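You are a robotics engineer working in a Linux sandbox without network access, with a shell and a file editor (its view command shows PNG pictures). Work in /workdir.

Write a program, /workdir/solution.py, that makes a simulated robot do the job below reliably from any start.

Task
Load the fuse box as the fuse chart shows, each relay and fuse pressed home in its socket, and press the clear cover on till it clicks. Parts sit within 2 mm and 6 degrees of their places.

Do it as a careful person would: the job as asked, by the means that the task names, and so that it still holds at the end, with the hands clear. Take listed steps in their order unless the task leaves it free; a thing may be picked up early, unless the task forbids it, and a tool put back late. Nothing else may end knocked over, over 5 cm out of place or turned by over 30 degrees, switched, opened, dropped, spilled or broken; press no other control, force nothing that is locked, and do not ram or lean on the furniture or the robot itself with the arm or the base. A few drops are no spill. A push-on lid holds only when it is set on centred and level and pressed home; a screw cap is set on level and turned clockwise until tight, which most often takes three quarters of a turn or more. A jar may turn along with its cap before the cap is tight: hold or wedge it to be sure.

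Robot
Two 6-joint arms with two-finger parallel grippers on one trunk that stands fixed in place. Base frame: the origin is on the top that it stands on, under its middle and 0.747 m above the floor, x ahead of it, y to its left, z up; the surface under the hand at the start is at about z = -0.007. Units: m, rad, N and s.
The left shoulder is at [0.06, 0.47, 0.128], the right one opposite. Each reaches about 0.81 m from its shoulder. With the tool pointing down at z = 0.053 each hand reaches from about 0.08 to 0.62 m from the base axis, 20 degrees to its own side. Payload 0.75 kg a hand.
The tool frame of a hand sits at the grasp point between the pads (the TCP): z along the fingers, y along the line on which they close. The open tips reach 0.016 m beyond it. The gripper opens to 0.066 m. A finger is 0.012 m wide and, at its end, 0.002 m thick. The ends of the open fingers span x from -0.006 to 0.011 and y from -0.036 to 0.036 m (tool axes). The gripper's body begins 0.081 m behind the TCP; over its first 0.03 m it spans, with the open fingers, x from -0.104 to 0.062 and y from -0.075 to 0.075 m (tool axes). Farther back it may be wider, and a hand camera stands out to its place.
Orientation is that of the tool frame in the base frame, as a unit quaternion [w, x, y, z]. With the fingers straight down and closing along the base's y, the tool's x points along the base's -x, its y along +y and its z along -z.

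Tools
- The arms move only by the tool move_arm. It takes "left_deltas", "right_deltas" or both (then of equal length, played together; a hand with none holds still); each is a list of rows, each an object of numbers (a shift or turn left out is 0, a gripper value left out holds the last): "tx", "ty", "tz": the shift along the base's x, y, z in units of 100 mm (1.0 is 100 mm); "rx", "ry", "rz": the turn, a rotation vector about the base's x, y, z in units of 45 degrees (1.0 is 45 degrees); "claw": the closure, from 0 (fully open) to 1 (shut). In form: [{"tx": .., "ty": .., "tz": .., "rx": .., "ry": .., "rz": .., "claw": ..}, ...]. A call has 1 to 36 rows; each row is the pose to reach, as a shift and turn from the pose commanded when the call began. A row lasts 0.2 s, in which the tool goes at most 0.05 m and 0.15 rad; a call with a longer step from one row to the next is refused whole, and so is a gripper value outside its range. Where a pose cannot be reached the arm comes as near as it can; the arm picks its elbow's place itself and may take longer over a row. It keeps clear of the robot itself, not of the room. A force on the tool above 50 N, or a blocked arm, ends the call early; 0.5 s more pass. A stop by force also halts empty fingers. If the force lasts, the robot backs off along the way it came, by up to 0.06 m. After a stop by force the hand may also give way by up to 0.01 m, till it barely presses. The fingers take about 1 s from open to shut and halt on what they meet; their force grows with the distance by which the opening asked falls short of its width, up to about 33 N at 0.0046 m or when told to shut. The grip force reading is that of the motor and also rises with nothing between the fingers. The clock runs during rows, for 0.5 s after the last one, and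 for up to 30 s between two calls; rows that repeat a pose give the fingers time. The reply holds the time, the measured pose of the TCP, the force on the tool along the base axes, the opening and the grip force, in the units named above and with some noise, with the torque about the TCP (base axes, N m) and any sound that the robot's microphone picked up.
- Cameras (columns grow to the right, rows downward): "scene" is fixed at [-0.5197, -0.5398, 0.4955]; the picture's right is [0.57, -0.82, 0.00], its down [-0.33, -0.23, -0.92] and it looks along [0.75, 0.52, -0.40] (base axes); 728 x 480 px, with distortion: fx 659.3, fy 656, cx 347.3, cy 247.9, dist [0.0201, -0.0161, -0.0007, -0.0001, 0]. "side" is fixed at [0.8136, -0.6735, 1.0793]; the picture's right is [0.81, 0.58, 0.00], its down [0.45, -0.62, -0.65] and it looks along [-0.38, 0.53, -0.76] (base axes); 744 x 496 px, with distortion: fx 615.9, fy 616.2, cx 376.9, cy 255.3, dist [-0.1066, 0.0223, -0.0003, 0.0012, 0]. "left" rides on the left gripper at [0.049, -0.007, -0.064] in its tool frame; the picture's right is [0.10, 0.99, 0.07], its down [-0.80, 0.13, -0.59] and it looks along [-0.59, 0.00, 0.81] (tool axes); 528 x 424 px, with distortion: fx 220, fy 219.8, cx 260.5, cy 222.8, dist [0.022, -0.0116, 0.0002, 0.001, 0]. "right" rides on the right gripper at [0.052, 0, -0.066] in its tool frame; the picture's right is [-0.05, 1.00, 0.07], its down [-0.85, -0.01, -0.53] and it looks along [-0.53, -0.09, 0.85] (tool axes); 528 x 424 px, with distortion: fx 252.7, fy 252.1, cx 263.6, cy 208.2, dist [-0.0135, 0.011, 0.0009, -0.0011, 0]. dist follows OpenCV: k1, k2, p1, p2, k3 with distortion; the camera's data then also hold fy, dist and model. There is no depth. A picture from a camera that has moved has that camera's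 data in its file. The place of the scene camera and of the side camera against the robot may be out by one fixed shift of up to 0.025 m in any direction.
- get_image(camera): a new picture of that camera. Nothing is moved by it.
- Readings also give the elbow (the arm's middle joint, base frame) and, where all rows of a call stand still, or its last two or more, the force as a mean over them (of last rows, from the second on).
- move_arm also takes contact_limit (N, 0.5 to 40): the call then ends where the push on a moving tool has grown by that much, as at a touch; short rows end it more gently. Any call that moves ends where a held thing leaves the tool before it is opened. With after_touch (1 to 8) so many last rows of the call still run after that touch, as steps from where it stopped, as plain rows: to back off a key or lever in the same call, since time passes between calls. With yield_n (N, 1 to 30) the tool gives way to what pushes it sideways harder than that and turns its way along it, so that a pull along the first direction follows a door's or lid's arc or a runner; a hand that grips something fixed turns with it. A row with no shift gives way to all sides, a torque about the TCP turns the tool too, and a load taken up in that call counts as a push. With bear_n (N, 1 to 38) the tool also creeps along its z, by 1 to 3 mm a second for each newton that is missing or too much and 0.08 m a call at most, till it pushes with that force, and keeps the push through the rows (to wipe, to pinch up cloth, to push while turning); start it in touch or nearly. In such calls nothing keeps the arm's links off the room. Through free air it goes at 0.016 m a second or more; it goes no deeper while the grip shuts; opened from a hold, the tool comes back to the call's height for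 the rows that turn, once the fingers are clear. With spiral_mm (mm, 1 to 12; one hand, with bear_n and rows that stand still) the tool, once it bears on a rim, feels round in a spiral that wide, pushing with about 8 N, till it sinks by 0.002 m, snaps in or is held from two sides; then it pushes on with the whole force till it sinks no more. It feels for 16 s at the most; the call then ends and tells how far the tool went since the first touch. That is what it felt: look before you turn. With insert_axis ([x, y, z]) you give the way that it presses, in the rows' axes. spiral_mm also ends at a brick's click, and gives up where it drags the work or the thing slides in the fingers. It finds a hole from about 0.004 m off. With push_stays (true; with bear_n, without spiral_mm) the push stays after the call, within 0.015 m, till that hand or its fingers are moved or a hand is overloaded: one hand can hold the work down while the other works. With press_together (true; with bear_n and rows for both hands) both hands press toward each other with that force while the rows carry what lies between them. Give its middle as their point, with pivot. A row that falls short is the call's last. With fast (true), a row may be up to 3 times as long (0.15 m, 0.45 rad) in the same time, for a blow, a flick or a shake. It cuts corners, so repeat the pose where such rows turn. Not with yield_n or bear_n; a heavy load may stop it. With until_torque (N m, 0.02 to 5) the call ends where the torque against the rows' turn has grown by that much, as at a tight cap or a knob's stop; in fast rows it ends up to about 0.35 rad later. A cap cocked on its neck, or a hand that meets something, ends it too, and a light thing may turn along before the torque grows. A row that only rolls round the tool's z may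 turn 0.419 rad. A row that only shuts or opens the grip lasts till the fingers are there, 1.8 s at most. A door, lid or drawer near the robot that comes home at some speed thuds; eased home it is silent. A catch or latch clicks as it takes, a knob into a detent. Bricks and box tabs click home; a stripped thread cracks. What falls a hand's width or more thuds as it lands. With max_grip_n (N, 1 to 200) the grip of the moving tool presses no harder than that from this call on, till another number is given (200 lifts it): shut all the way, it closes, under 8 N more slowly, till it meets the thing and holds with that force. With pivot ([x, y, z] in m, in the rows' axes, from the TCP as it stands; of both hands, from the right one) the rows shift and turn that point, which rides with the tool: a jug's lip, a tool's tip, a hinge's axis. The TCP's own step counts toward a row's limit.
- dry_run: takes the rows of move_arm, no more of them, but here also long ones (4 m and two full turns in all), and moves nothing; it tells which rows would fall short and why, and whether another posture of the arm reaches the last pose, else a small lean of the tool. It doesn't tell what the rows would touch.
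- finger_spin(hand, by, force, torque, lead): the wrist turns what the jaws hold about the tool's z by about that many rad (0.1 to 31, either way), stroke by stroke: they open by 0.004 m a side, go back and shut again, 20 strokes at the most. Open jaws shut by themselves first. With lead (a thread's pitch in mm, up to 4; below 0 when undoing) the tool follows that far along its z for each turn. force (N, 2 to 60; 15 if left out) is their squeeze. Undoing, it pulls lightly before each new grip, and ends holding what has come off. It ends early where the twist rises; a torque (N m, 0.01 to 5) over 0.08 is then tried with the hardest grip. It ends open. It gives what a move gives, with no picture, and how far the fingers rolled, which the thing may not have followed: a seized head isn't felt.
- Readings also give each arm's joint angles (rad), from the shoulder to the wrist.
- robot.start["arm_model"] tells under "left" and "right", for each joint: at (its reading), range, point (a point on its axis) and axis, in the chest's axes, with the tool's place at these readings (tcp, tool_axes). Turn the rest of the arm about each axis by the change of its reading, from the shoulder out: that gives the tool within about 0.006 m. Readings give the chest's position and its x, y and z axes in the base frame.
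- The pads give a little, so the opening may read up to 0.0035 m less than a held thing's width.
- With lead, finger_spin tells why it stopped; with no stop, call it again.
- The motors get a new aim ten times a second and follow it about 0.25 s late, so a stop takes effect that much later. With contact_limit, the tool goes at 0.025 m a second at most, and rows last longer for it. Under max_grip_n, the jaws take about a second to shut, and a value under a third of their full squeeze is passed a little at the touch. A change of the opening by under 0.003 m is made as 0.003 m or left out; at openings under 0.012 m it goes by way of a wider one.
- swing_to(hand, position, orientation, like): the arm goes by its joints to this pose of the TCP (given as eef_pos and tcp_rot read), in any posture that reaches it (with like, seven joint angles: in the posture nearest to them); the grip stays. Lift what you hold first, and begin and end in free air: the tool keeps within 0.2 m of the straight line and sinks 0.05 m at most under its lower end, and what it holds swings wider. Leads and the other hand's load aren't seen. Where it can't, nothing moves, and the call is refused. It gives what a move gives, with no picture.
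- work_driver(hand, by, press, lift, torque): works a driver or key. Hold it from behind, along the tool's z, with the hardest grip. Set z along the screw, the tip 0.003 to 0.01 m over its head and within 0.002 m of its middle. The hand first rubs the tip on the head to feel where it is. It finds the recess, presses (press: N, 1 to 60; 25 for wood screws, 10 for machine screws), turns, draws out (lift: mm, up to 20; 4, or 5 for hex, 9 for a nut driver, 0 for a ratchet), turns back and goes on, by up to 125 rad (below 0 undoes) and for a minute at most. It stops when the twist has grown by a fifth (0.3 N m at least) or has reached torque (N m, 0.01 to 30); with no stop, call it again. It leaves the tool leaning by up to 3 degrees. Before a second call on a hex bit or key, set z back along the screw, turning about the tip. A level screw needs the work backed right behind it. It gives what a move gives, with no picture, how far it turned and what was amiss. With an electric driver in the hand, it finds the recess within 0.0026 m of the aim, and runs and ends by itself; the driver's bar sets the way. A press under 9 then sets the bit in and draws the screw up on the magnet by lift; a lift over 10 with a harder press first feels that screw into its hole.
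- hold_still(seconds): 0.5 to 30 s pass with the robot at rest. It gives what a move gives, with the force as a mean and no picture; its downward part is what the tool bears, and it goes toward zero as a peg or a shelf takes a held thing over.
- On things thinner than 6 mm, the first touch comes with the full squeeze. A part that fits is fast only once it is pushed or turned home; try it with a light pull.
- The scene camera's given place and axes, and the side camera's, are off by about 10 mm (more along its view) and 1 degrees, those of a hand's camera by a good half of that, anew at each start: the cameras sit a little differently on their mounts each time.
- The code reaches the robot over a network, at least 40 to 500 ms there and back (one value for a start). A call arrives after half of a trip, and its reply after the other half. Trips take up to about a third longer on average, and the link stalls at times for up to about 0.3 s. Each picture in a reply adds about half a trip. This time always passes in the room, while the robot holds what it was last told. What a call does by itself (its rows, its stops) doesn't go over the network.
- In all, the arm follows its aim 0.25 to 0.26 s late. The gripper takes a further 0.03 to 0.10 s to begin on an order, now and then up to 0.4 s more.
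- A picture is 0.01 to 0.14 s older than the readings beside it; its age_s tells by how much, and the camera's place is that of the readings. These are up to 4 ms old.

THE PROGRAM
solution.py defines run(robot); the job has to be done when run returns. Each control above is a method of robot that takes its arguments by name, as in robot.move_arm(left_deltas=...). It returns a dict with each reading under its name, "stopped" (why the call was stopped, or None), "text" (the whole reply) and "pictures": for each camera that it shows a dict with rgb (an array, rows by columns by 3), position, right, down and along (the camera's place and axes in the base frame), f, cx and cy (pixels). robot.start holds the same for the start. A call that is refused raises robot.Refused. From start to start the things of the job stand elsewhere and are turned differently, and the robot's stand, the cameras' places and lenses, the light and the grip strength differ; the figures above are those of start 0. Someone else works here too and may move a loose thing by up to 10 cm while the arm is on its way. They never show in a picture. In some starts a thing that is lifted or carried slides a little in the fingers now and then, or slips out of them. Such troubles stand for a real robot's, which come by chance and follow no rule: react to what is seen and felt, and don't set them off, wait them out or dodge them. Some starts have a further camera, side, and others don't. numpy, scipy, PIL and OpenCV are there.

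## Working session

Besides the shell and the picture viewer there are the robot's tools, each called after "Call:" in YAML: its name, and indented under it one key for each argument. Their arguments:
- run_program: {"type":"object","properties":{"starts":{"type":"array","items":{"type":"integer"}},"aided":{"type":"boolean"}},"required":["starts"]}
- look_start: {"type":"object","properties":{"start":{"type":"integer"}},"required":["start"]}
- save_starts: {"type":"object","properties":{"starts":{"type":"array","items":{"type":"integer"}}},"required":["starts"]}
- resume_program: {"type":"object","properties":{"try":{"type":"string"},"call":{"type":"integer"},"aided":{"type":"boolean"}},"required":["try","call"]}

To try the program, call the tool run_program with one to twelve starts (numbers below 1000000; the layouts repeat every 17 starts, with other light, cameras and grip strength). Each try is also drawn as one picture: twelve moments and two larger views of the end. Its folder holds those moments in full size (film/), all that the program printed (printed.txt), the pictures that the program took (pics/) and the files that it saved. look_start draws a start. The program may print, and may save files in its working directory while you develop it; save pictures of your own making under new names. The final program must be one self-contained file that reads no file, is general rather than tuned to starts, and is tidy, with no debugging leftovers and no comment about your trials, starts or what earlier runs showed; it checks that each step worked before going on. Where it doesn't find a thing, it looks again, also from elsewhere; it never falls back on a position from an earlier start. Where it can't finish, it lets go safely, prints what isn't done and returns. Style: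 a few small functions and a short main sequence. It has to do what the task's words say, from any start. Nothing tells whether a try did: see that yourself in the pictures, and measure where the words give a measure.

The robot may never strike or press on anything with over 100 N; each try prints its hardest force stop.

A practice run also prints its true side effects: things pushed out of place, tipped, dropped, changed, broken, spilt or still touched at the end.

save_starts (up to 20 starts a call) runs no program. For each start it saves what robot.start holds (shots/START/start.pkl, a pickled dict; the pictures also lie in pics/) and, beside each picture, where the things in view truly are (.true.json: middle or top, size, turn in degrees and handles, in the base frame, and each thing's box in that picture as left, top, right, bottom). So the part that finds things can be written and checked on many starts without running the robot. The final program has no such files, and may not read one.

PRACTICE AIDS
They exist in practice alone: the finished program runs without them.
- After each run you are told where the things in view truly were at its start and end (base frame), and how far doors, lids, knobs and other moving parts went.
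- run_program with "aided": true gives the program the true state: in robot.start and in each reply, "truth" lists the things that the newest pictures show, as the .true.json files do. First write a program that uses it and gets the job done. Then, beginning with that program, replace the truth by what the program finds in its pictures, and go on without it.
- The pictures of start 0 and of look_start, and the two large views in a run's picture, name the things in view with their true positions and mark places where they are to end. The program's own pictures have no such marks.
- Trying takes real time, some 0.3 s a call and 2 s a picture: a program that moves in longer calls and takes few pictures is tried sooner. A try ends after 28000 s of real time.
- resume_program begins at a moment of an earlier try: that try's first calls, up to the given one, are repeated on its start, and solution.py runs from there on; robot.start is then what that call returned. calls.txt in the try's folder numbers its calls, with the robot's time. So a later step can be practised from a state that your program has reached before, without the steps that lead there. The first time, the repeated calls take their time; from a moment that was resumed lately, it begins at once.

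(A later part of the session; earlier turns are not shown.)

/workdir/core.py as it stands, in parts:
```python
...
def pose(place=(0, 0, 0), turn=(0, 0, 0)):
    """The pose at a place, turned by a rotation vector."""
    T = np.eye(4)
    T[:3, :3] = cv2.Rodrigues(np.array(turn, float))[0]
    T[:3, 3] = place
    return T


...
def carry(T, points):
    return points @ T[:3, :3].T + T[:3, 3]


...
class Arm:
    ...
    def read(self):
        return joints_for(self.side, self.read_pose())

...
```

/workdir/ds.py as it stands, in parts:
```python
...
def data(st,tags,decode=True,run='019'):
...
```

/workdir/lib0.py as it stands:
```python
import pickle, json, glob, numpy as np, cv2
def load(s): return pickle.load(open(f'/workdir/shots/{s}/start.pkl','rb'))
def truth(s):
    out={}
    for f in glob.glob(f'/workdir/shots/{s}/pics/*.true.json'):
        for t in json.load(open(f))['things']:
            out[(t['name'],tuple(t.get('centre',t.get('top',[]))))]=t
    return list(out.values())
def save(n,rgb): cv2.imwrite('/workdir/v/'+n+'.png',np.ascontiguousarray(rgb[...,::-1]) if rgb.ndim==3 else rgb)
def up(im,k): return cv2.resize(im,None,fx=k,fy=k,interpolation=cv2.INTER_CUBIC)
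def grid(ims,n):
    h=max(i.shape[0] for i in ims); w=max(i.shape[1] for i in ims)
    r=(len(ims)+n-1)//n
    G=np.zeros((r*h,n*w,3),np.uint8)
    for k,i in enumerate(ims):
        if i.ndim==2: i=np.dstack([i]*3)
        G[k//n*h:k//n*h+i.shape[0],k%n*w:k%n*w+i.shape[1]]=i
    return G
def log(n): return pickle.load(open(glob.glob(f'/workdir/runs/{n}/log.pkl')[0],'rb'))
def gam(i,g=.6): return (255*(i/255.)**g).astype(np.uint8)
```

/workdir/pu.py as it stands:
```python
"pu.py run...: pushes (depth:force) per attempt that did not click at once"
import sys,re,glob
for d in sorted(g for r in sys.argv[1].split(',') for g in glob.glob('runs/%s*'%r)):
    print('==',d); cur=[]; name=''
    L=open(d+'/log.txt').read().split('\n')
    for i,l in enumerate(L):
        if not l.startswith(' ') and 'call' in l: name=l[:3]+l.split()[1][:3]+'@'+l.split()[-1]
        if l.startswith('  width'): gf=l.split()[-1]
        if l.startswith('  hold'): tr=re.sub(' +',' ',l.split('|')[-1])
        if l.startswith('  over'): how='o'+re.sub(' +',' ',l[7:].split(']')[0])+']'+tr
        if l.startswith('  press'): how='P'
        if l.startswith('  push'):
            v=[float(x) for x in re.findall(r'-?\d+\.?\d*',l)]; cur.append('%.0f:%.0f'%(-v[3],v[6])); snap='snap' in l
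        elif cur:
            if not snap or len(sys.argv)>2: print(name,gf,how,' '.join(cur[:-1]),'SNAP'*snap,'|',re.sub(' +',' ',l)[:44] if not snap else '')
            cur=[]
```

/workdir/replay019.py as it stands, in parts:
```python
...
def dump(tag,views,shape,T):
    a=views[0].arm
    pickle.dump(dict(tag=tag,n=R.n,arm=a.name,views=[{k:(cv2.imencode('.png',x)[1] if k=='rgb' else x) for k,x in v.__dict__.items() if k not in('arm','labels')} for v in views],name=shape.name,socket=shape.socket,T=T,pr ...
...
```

```bash
cd /workdir && cat sv2.py | head -20; python sv2.py 4 1 053_start101:106:140:both*,taken*,hold*; python pu.py 053_start101 all | cut -c1-110
```

```text
"sv2.py cols zoom run:a:b:glob ..."
import sys,glob,cv2,numpy as np
from lib0 import save,grid
cols,k=int(sys.argv[1]),float(sys.argv[2]); ims=[]
for s in sys.argv[3:]:
    run,a,b,gl=s.split(':')
    fs=sorted(f for g in gl.split(',') for f in glob.glob('/workdir/runs/%s/snaps/%s.jpg'%(run,g)) if int(a)<=int(f.split('/')[-1][:4])<=int(b))
    I=[cv2.resize(cv2.imread(f)[...,::-1],(int(320*k),)*2,interpolation=cv2.INTER_AREA) for f in fs]
    ims+=I+[I[0]*0]*(-len(I)%cols)
save('p',grid(ims,cols))
== runs/053_start101
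blapow@106 31.8 o[0.2 0.1 1.7] true [3 0 0] tilt 1/0 1:3 1:13 1:24  |  hold 0.87 0.0 | true [4 0 1] tilt 1/0
blapow@106 31.8 o[-0.5 0.3 2. ] true [3 0 0] tilt 2/1 0:3 1:15 1:22  |  hold 0.88 0.0 | true [3 1 0] tilt 1/0
blapow@106 31.8 o[-0.3 0. 3.2] true [3 1 0] tilt 1/0 0:3 1:15 1:24  |  hold 0.85 0.0 | true [3 0 0] tilt 0/0
blapow@106 31.8 o[ 0.2 -0.6 3.9] true [3 1 0] tilt 1/1 1:3 1:8 1:19  |  hold 0.88 0.0 | true [3 1 1] tilt 1/0
blapow@276 32.0 o[0. 1.6 4. ] true [ 3 0 -4] tilt 2/1 -3:7 -3:18 -2:31  |  hold 0.96 0.0 | true [ 3 0 -3] tilt
blapow@276 32.0 o[1.2 0. 3. ] true [ 3 0 -4] tilt 1/0 -3:7 -3:20 -2:32  |  hold 0.95 0.0 | true [ 3 -1 -3] til
blapow@276 32.0 o[-0.3 0.1 5.4] true [ 3 0 -3] tilt 0/1 -3:10 -3:17 -3:29  |  hold 0.89 0.0 | true [ 3 0 -1] t
gremic@369 32.0 o[-0.8 0. 3.8] true [ 2 0 -4] tilt 0/0 -2:9 3:18 8:24 SNAP | 
blapow@413 32.3 o[-1. -0.2 3.3] true [ 3 0 -5] tilt 2/0 -1:6 1:9 4:21 4:22 8:35 SNAP | 
blapow@413 31.2 o[-0.2 -0.1 2.9] true [ 4 0 -2] tilt 1/1 -2:4 -1:16 -1:27  |  hold 0.9 0.0 | true [ 4 0 -2] ti
blapow@413 31.2 o[ 0.1 -0.8 3.6] true [ 4 0 -2] tilt 1/0 -1:4 -1:8 -1:20  |  hold 0.88 0.0 | true [ 4 -1 -2] t
gremic@494 31.2 o[ 0.4 -0.9 3.5] true [ 4 0 -1] tilt 1/1 -1:4 2:13 5:23 5:29 10:32 SNAP | 
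gremic@494 31.9 o[-0.7 -0.4 2.1] true [2 0 1] tilt 0/1 1:4 2:19 2:27  |  hold 0.98 0.0 | true [2 0 0] tilt 1/0
blapow@556 31.9 o[-0.2 -0.2 3.8] true [ 3 -1 1] tilt 1/0 -0:3 6:11 8:22 8:28 12:37 SNAP | 
oralar@607 31.6 o[-1.2 0.5 2.2] true [4 0 0] tilt 0/1 1:7 7:16 8:26 12:34 SNAP | 
yellar@676 32.2 o[0.1 0.1 3.8] true [ 3 -1 0] tilt 1/0 1:1 8:11 9:20 13:26 SNAP | 
blular@728 31.9 o[0.1 0.2 3.9] true [ 2 -1 1] tilt 0/0 2:3 8:13 9:19 14:31 SNAP | 
grelar@777 31.6 o[-0.4 -0.1 3.2] true [2 0 0] tilt 2/1 1:4 1:19 8:20 8:20 13:28 SNAP | 
redlar@810 32.4 o[-0.8 -0.6 0.9] true [ 0 -1 0] tilt 1/1 2:4 7:12 9:25 13:31 SNAP | 
redsma@858 32.4 o[-0. 0.5 1.7] true [ 2 -1 -1] tilt 1/0 1:5 7:14 9:27 13:36 SNAP | 
gresma@926 32.0 o[-1.2 0.5 2.2] true [ 4 0 -1] tilt 1/1 1:5 1:7 2:19 2:21 7:29 SNAP | 
gresma@926 31.5 o[0.1 0.6 4.3] true [ 2 0 -4] tilt 1/1 -3:8 -2:19 -2:26  |  hold 0.88 0.0 | true [ 1 0 -2] til
gresma@926 31.5 o[ 1. -0.1 3.2] true [ 2 0 -3] tilt 1/1 -3:8 -3:22 -3:31  |  hold 0.82 0.0 | true [ 1 0 -3] ti
gresma@926 31.5 o[ 0.4 -0. 3.3] true [ 2 0 -3] tilt 1/1 -3:9 -3:20 -3:32  |  hold 0.89 0.0 | true [ 2 0 -3] ti
gresma@926 31.5 o[0.5 0.1 3.5] true [ 1 1 -3] tilt 1/1 -2:6 -2:20 -2:32  |  hold 0.81 0.0 | true [ 2 0 -3] til
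blusma@1081 32.3 o[-1. 0. 3.3] true [2 1 2] tilt 1/0 4:1 4:17 5:27 5:32 5:34 5:38 SNAP | 
tansma@1130 31.8 o[ 0.5 -0.1 3.3] true [ 2 0 -1] tilt 1/1 -1:7 -1:22 2:25 5:33 SNAP | 
tansma@1130 31.9 o[0.2 0.2 4.9] true [ 2 0 -6] tilt 2/1 -5:10 -4:17 -4:13  |  hold 0.95 0.0 | true [ 2 0 -4] t
tansma@1130 31.9 o[-0.1 0.1 4.7] true [ 2 0 -5] tilt 1/0 -4:11 -4:13 -4:21  |  hold 0.93 0.0 | true [ 2 0 -6] 
yelsma@1201 31.9 o[0.1 0.2 5.3] true [ 2 1 -6] tilt 2/1 -5:8 -4:18 1:28 SNAP | 
yelsma@1201 31.8 o[-0.9 -0.1 3.8] true [ 2 -1 -3] tilt 1/1 -2:5 -1:18 -1:24  |  hold 0.9 0.0 | true [ 2 0 -3] 
redsma@1261 31.8 o[-0.9 0.1 4.2] true [ 2 0 -3] tilt 1/0 -3:4 -1:15 1:21 1:28 4:37 SNAP | 
redsma@1261 32.2 o[-0.1 0.2 2.8] none -1:4 -1:17 -1:25  |  hold 0.97 0.0 | none
redsma@1261 32.2 o[0.6 0.1 4.6] none -1:5 -1:17 -0:26  |  hold 0.97 0.0 | none
cov237@1343 32.2 o[-0.1 0.3 4.1] none -1:5 -0:14 1:24 2:26 6:31 SNAP | 
cov237@1343 32.2 o[-0. -0.9 4. ] hold 0.51 -0.25  2:2 5:5 7:25 SNAP | Traceback (most recent call last):
  File "/workdir/sv2.py", line 9, in <module>
    ims+=I+[I[0]*0]*(-len(I)%cols)
            ~^^^
IndexError: list index out of range
```

View /workdir/v/p.png

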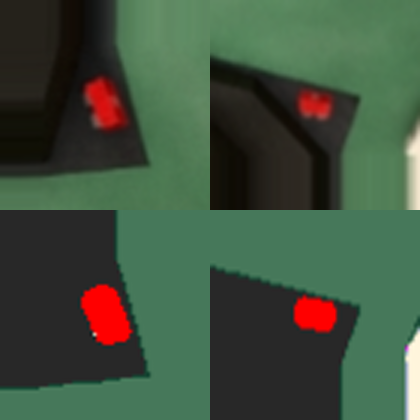

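```bash
cd /workdir && python sv2.py 5 .8 '053_start101:106:146:*both*,*taken*' '053_start101:926:975:*both*,*taken*' '053_start101:1130:1172:*both*,*taken*'; grep -h "both\|taken\|call\|grip " runs/053_start101/log.txt | sed 's/  */ /g' | cut -c1-100 | head -90
```

```text
black power relay 153.4 call 106
 grip left axis 0 cost 2.85 -0.38 lean 20.0 B 11.0
 both 0.47 [-0.6 0.5 0.1] 0.41 [-0.3 0. -0. ] | true [3 0 0] tilt 15/15
 taken 0.58 [ 0.8 0.5 -0.2] 0.79
black power relay 323.3 call 191
black power relay 335.3 call 197
black power relay 413.3 call 252
 grip left axis 0 cost 3.02 0.23 lean 55.0 A 7.0
 both 0.25 [0.7 1.5 2.4] 0.58 [ 1.4 0.1 -1. ] | true [-2 -1 -2] tilt 34/35
black power relay 494.9 call 276
 grip right axis 0 cost 0.28 -0.33 lean 35.0 B 11.0
 both 0.51 [-0.3 -0.6 -0.7] 0.75 [ 1.6 -0.1 0.3] | true [ 0 0 -1] tilt 14/15
 taken 0.47 [-1.7 0.7 0.6] 0.98
grey micro relay 645.7 call 369
 grip left axis 0 cost 2.31 -0.35 lean 30.0 B 11.0
 both 0.48 [-0.2 1.3 0.5] 0.62 [0. 0.1 0.3] | true [ 1 -2 0] tilt 14/15
 taken 0.48 [ 0.6 -0.1 -0.5] 0.24
black power relay 727.2 call 413
 grip right axis 0 cost 1.23 -0.35 lean 30.0 B 11.0
 both 0.4 [ 0.1 -2.5 -4.7] 0.57 [0.8 0.2 0.2] | true [1 2 2] tilt 15/15
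 taken 0.42 [-1.6 -0. 3.7] 0.46
grey micro relay 861.3 call 494
 grip left axis 0 cost 1.7 -0.36 lean 25.0 B 11.0
 both 0.46 [-0.5 1. 0.5] 0.51 [ 0.2 0.1 -0.2] | true [ 1 -1 0] tilt 14/15
 taken 0.49 [ 0. 0.7 -0. ] 0.41
black power relay 974.9 call 556
 grip left axis 0 cost 1.05 -0.33 lean 35.0 B 11.0
 both 0.44 [-0.4 0.8 -0.2] 0.35 [-0. 0.4 0.2] | true [ 2 -1 0] tilt 15/15
 taken 0.55 [ 0.4 -0.1 -0.2] 0.12
orange large fuse 1068.4 call 607
 grip left axis 0 cost 2.07 -0.36 lean 25.0 B 11.0
 both 0.46 [-0.3 0.6 -0.2] 0.54 [0. 0. 0.] | true [ 2 -1 0] tilt 15/14
 taken 0.43 [-0.2 -0.1 -0.2] 0.05
yellow large fuse 1188.3 call 676
 grip left axis 0 cost 1.17 -0.36 lean 25.0 B 11.0
 both 0.47 [-0.5 -0.2 0.7] 0.65 [ 0.7 0.2 -0.7] | true [1 0 1] tilt 15/14
 taken 0.45 [ 0.1 -0.2 0.8] 0.07
blue large fuse 1288.4 call 728
 grip left axis 0 cost 1.02 -0.39 lean 15.0 B 11.0
 both 0.48 [-0.4 1.4 0.9] 0.46 [0. 0.3 0.1] | true [ 1 -1 0] tilt 14/14
 taken 0.43 [ 0.7 -0.1 -0.1] 0.28
green large fuse 1379.9 call 777
 grip left axis 0 cost 4.78 -0.26 lean 50.0 B 11.0
red large fuse 1438.1 call 810
 grip left axis 0 cost 1.02 -0.39 lean 15.0 B 11.0
 both 0.48 [-0.7 1.6 0.1] 0.45 [0.1 0. 0.1] | true [ 1 -1 -1] tilt 14/14
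 taken 0.41 [ 0.2 0. -0.4] 0.22
red small fuse 1528.9 call 858
 grip left axis 0 cost 2.72 -0.36 lean 37.55 B 11.0
 both 0.52 [-1.2 -2.1 -0.4] 0.38 [-0.2 0. -0.2] | true [ 2 1 -1] tilt 27/14
 taken 0.52 [-0.9 -0. -5.1] 0.53
green small fuse 1654.1 call 926
 grip right axis 0 cost 1.98 -0.36 lean 25.0 B 11.0
 both 0.46 [-0.1 -1.3 -1. ] 0.51 [ 0.4 -0. 0.2] | true [ 1 0 -2] tilt 14/14
 taken 0.27 [-1.4 0.1 -1.2] 0.43
green small fuse 1795.2 call 1017
 grip left axis 0 cost 3.08 -0.35 lean 38.81 B 11.0
 both 0.54 [-0.6 -0.4 1.5] 0.47 [ 0.1 -0.1 -0.1] | true [2 1 1] tilt 22/14
 taken 0.57 [-0. -0.4 -4. ] 0.52
blue small fuse 1921.8 call 1081
 grip right axis 0 cost 3.89 1.1 lean 5.01 B 11.0
 both 0.45 [-0.2 -1.7 -1.8] 0.52 [-0. -0.1 0. ] | true [ 1 0 -1] tilt 16/15
 taken 0.52 [-0. 0.3 0.2] 0.58
tan small fuse 2012.4 call 1130
 grip right axis 0 cost 2.7 0.36 lean 24.97 A 11.0
 both 0.5 [ 0.5 -0.6 0.6] 0.79 [0. 0. 0.] | true [ 1 0 -2] tilt 14/15
 taken 0.33 [-0.6 0. 3.2] 0.88
yellow small fuse 2132.1 call 1201
 grip right axis 0 cost 3.66 1.11 lean 10.0 B 11.0
 both 0.49 [-0.4 -0.6 0.2] 0.53 [ 0.2 -0.1 -0.2] | true [ 2 0 -1] tilt 14/15
 taken 0.38 [ 0. 0. -1.5] 0.19
red small fuse 2240.8 call 1261
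 grip right axis 0 cost 3.22 -0.36 lean 20.74 B 7.0
 both 0.43 [-0.5 1.9 0.8] 0.47 [ 0.3 -0.1 -0.2] | none
 taken 0.34 [-0.8 -0. 0.5] 0.03
cover 2372.7 call 1343
 cover grip right 0.0
 cover grip right 0.0
```

View /workdir/v/p.png

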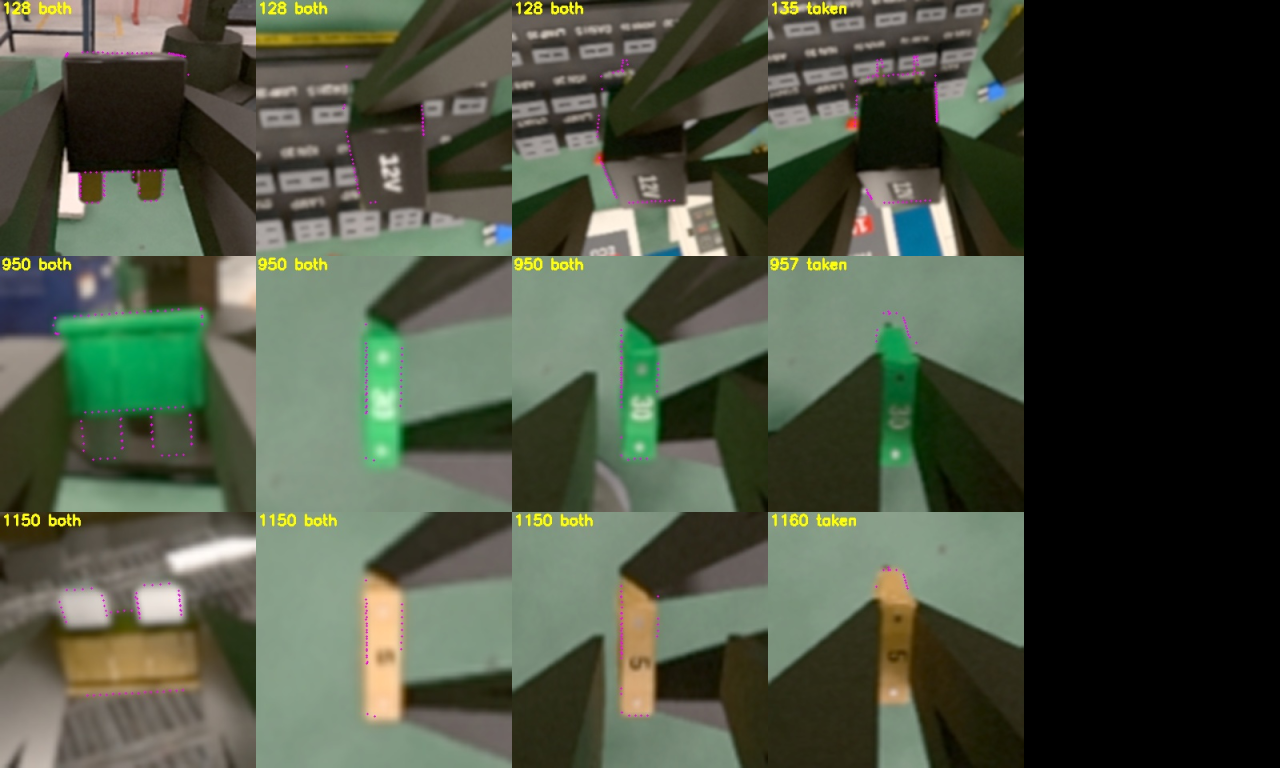

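```bash
cd /workdir && export OMP_NUM_THREADS=1 && cat > bias.py <<'E'
from ex import *
import glob,sys
def load(d):
    f=open(d+'/data.pkl','rb')
    while True:
        try: yield pickle.load(f)
        except EOFError: return
def err(s,b,box=True):
    p=[p for p in b.parts if p.name==s['name']][0]; c=Z*(p.size[2]-p.blade)/2; G=s['G']
    tb=[t for t in s['truth'] if t['name']=='fuse box']
    if box and tb: t=tb[0]; G=s['box']@inv(pose(t['centre'][:2]+[t['foot_top_z'][0]],Z*np.radians(t['yaw'])))
    t=min(s['truth'],key=lambda t:norm(carry(inv(s['T'])@G,np.array(t['centre']))-c)); d=carry(inv(s['T'])@G,np.array(t['centre']))-c
    return d if norm(d)<.012 else None
if __name__=='__main__':
  for d in sorted(g for r in sys.argv[1].split(',') for g in glob.glob('runs/%s*'%r)):
    try: S=list(load(d))
    except FileNotFoundError: continue
    b=pickle.load(open(sorted(glob.glob(d+'/s[0-9]*.pkl'))[0],'rb')); E={'left':[],'right':[]}
    S=[s for s in S if s['tag']!='first']
    for i,s in enumerate(S[:-2]):
        if s['tag']=='taken' and S[i+1]['tag']==S[i+2]['tag']=='hold':
            h=S[i+2]; e=err(h,b)
            if e is not None: E[h['arm']].append(h['held'][:3,:3]@e*1e3)
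    print(d[5:],'L%d'%(int(d.split('start')[1])%17),'sc %.3f'%b.scale,*['| %s n%d med %s sd %s'%(k[0],len(v),np.median(v,0).round(1),np.std(v,0).round(1)) for k,v in E.items() if v])
E
python bias.py 030,031,032,043,053 | sed 's/  */ /g'
```

```text
030_start18 L1 sc 0.938 | l n3 med [-0.4 0.5 -0.2] sd [0.6 0.3 1.5] | r n11 med [-0.2 0.5 0.2] sd [1.2 0.6 1.3]
030_start19 L2 sc 0.943 | l n3 med [0.3 0.1 0.6] sd [1.8 0.3 1. ] | r n11 med [-0. 0. 0.2] sd [0.7 1. 0.8]
030_start20 L3 sc 0.938 | l n2 med [ 0.7 -0. -1.8] sd [0.7 0.2 3.2] | r n12 med [ 1.2 -0.1 -0.1] sd [1.2 0.7 0.3]
030_start24 L7 sc 0.978 | l n4 med [-1.2 0.5 0.3] sd [1.7 0.2 0.5] | r n9 med [0. 0.3 1.6] sd [0.6 0.6 1.3]
030_start25 L8 sc 1.077 | l n6 med [-0.2 0.3 0.3] sd [0.6 0.4 0.4] | r n8 med [-0.4 0.3 1.5] sd [0.6 0.5 0.4]
030_start40 L6 sc 0.991 | l n3 med [-1.2 0.1 2.4] sd [1.5 0.4 1.2] | r n11 med [ 0. -0.1 0.1] sd [0.9 0.4 0.8]
031_start26 L9 sc 0.963 | l n8 med [-0.6 0.6 -0.2] sd [1.9 0.6 0.7] | r n8 med [-0. -0.1 -0.1] sd [0.7 0.6 0.8]
031_start27 L10 sc 0.990 | l n8 med [-0.6 0. 0.5] sd [1.4 0.5 2.1] | r n5 med [-0. -0.1 0.4] sd [3.2 0.6 0.5]
031_start28 L11 sc 1.020 | l n5 med [-0. -0.4 -0.2] sd [1.9 0.2 2.8] | r n10 med [-0.2 -0.2 1.6] sd [1.3 1.1 0.6]
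031_start31 L14 sc 1.067 | l n2 med [-0. 0.8 -0. ] sd [0.5 0. 0.7] | r n9 med [-0.4 -0. 2.3] sd [0.8 0.5 0.6]
031_start32 L15 sc 0.970 | l n5 med [-0.4 0.1 0.8] sd [1.2 0.5 0.5] | r n10 med [-0.7 0.2 0.8] sd [0.9 0.6 1.1]
031_start33 L16 sc 0.966 | l n5 med [-0.1 0.2 2.8] sd [1.3 0.4 0.8] | r n10 med [-0.7 0.2 -0.6] sd [1.8 0.6 0.9]
032_start35 L1 sc 0.939 | l n5 med [ 0.2 -0.1 0.2] sd [2.1 0.2 1.3] | r n10 med [ 0.2 0.4 -1. ] sd [1.2 0.7 1.4]
043_start37 L3 sc 0.939 | l n4 med [-0.9 -0.1 1.2] sd [1.5 0.4 0.3] | r n11 med [ 0.1 -0. 0.3] sd [0.7 0.5 0.9]
043_start46 L12 sc 1.002 | l n3 med [-0.1 -0.1 1.4] sd [1.9 0.4 1.7] | r n12 med [ 0.8 -0.2 -0.6] sd [1.6 0.4 1.4]
043_start48 L14 sc 1.067 | l n6 med [-0.1 0.4 -0.3] sd [0.4 0.2 0.3] | r n9 med [-0.2 0.3 0.8] sd [0.9 0.5 0.4]
043_start52 L1 sc 0.936 | l n5 med [ 0.8 -0.4 -0.1] sd [0.7 0.4 0.4] | r n10 med [-0. 0.3 1. ] sd [0.5 0.6 0.6]
053_start101 L16 sc 0.964 | l n6 med [-1.5 0.6 3. ] sd [2.6 0.4 1.7] | r n10 med [-2.7 0.4 -0.3] sd [2.4 0.6 1.6]
053_start109 L7 sc 0.976 | l n5 med [-0.6 0.1 0.7] sd [0.8 0.5 0.6] | r n8 med [0.4 0.3 1.5] sd [0.7 0.8 1.3]
053_start111 L9 sc 0.962 | l n5 med [ 2.1 0.4 -0.2] sd [2.5 0.8 0.7] | r n11 med [-0.8 0.1 0.2] sd [1.1 0.9 1.1]
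053_start176 L6 sc 0.993 | l n4 med [0.4 0.2 0.4] sd [1.8 0.7 0.3] | r n10 med [0.3 0.3 0.6] sd [0.8 0.6 1. ]
```

```bash
cd /workdir && export OMP_NUM_THREADS=1 && cat > a.py <<'E'
from bias import *
import re
rows=[]
for d in sorted(g for r in '030,031,032,043,053'.split(',') for g in glob.glob('runs/%s*'%r)):
    try: S=[s for s in load(d) if s['tag']=='hold']
    except FileNotFoundError: continue
    b=pickle.load(open(sorted(glob.glob(d+'/s[0-9]*.pkl'))[0],'rb'))
    L=open(d+'/log.txt').read().split('\n'); k=-1; tr=0
    for i,l in enumerate(L):
        if l.startswith('  hold'): k+=1
        if not l.startswith(' '): tr=0
        if l.startswith('  over') and S[k]['name']!='cover':
            P=[]; j=i+1
            while L[j].startswith('  push'): P.append([float(x) for x in re.findall(r'-?\d+\.?\d*',L[j])]); j+=1
            ok='snap' in L[j-1] or not any(x.startswith('  rides') for x in L[j:j+4])
            e=err(S[k],b); tr+=1
            if e is not None and P:
                h=S[k]['held']; rows.append((d[5:],S[k]['name'],S[k]['n'],tr,ok,h[:3,:3]@e*1e3,-P[0][3],-P[-1][3],np.degrees(np.arccos(-h[2,2])),abs(h[1,1])>.7))
pickle.dump(rows,open('rows.pkl','wb'))
f=[r for r in rows if r[3]==1]; print(len(f),'first tries, missed',sum(not r[4] for r in f),[ (t,sum(r[3]==t for r in rows),sum(r[3]==t and r[4] for r in rows)) for t in (2,3,4)])
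for lo,hi in ((0,1),(1,1.5),(1.5,2),(2,2.5),(2.5,3),(3,9)):
    g=[r for r in rows if lo<=abs(r[5][0])<hi and r[9]]; print(lo,hi,len(g),round(np.mean([r[4] for r in g]),2))
for r in f:
    if not r[4]: print(r[0][-8:],r[1][-11:],r[2],r[5].round(1),'d %.1f %.1f'%r[6:8],'lean %d'%r[8],'F' if r[9] else 'S')
E
python a.py | sed 's/  */ /g'
```

```text
323 first tries, missed 46 [(2, 32, 14), (3, 15, 3), (4, 9, 3)]
0 1 177 0.93
1 1.5 59 0.85
1.5 2 38 0.87
2 2.5 20 0.75
2.5 3 18 0.33
3 9 29 0.31
_start19 large fuse 454 [-0.2 0.9 2.6] d -0.8 -0.7 lean 14 F
_start19 small fuse 716 [ 0.3 -0.1 0.6] d -0.8 -0.2 lean 14 F
_start19 small fuse 908 [-2.8 0.3 -1.5] d -0.9 -0.3 lean 34 S
_start20 power relay 117 [ 1.3 0.1 -0.3] d -0.2 19.0 lean 15 F
_start20 micro relay 186 [-0.6 -0.3 -0. ] d -0.6 21.1 lean 0 F
_start20 power relay 247 [ 1.7 1.3 -0.2] d -0.6 15.4 lean 0 F
_start20 micro relay 307 [1.6 0.9 0.1] d -0.9 20.2 lean 0 F
_start20 power relay 378 [-1.3 -1. -0.4] d 1.9 15.4 lean 14 F
_start20 small fuse 931 [-0.9 0.6 -3.9] d 3.6 18.0 lean 25 S
_start20 small fuse 1072 [-0.5 -0.8 -0.1] d 0.2 11.0 lean 14 F
_start20 small fuse 1181 [-0. 0.2 -5.1] d 1.1 18.7 lean 16 F
_start20 small fuse 1353 [ 1.4 -0.2 1.4] d 0.6 9.8 lean 15 F
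_start20 small fuse 1527 [ 2.4 -0.1 0.5] d -0.5 11.2 lean 0 F
_start24 small fuse 1013 [-2.1 0.2 0.4] d 1.4 1.2 lean 15 F
_start25 power relay 117 [-0.9 0.3 1.8] d -0.7 -0.6 lean 30 F
_start40 small fuse 808 [ 0. 0.8 -0.2] d 0.5 11.7 lean 35 S
_start40 small fuse 986 [-1.3 1. 2.7] d -1.9 -1.7 lean 15 F
_start26 small fuse 830 [-0.7 0.6 0.6] d -0.9 -0.7 lean 15 F
_start26 small fuse 935 [-5.6 0.7 0.1] d -0.2 10.1 lean 2 F
_start26 small fuse 972 [-0.5 0.8 0.1] d 0.2 9.1 lean 24 S
_start27 micro relay 227 [-1.8 -0.8 3.1] d -3.0 -2.8 lean 54 S
_start27 large fuse 529 [ 7.4 0.4 -0.1] d 3.9 17.0 lean 14 S
_start28 large fuse 556 [2.5 1.8 0.6] d -0.5 -0.4 lean 0 F
_start28 small fuse 715 [ 3.8 -0.5 6.3] d -6.6 -5.5 lean 14 F
_start31 large fuse 366 [-0.3 1. 3.1] d -3.3 -2.7 lean 0 F
_start33 large fuse 493 [-0.4 0.2 1.1] d -0.1 0.6 lean 19 S
_start35 power relay 240 [-1.2 0.8 2.9] d -2.2 -1.9 lean 0 F
_start35 small fuse 666 [-5. -0.1 -1. ] d -0.7 -0.5 lean 30 S
_start37 micro relay 316 [ 1.5 -0.1 1. ] d -1.8 -2.2 lean 0 F
_start37 small fuse 895 [2.1 0. 0.9] d 0.1 0.2 lean 14 F
_start46 small fuse 667 [-0.1 -0.1 1.4] d -1.0 9.6 lean 0 F
_start46 small fuse 720 [ 0.6 -0.3 1. ] d 0.7 10.1 lean 24 S
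_start46 small fuse 846 [-2.9 0.4 -0.7] d 0.8 10.2 lean 0 F
_start46 small fuse 1114 [ 4.5 -0.4 -3.9] d 4.0 9.6 lean 0 F
start101 power relay 141 [-3.4 0.9 1.9] d 0.6 0.9 lean 30 F
start101 power relay 324 [-3. -0.2 3.9] d -2.8 -2.5 lean 0 F
start101 power relay 454 [4. 0.7 0.6] d -1.6 -1.2 lean 15 F
start101 micro relay 529 [ 1.9 0.4 -0.9] d 1.3 1.6 lean 0 F
start101 small fuse 963 [-1.2 0.6 3.9] d -2.8 -2.4 lean 0 F
start101 small fuse 1166 [-2. 0.8 5.9] d -4.8 -4.0 lean 0 F
start101 small fuse 1237 [2.6 0.7 2. ] d -1.9 -0.7 lean 15 F
start109 large fuse 595 [0.5 0.9 1.5] d 0.5 0.7 lean 0 F
start109 small fuse 776 [ 1.3 -0.1 2.9] d -1.8 -0.5 lean 14 F
start111 small fuse 906 [ 2.5 -0.2 0.6] d -0.3 0.0 lean 15 F
start111 small fuse 1121 [ 3.7 0.4 -0.6] d 0.8 1.8 lean 0 F
start176 small fuse 714 [-2.8 0.5 0.5] d 0.4 0.4 lean 0 F
```

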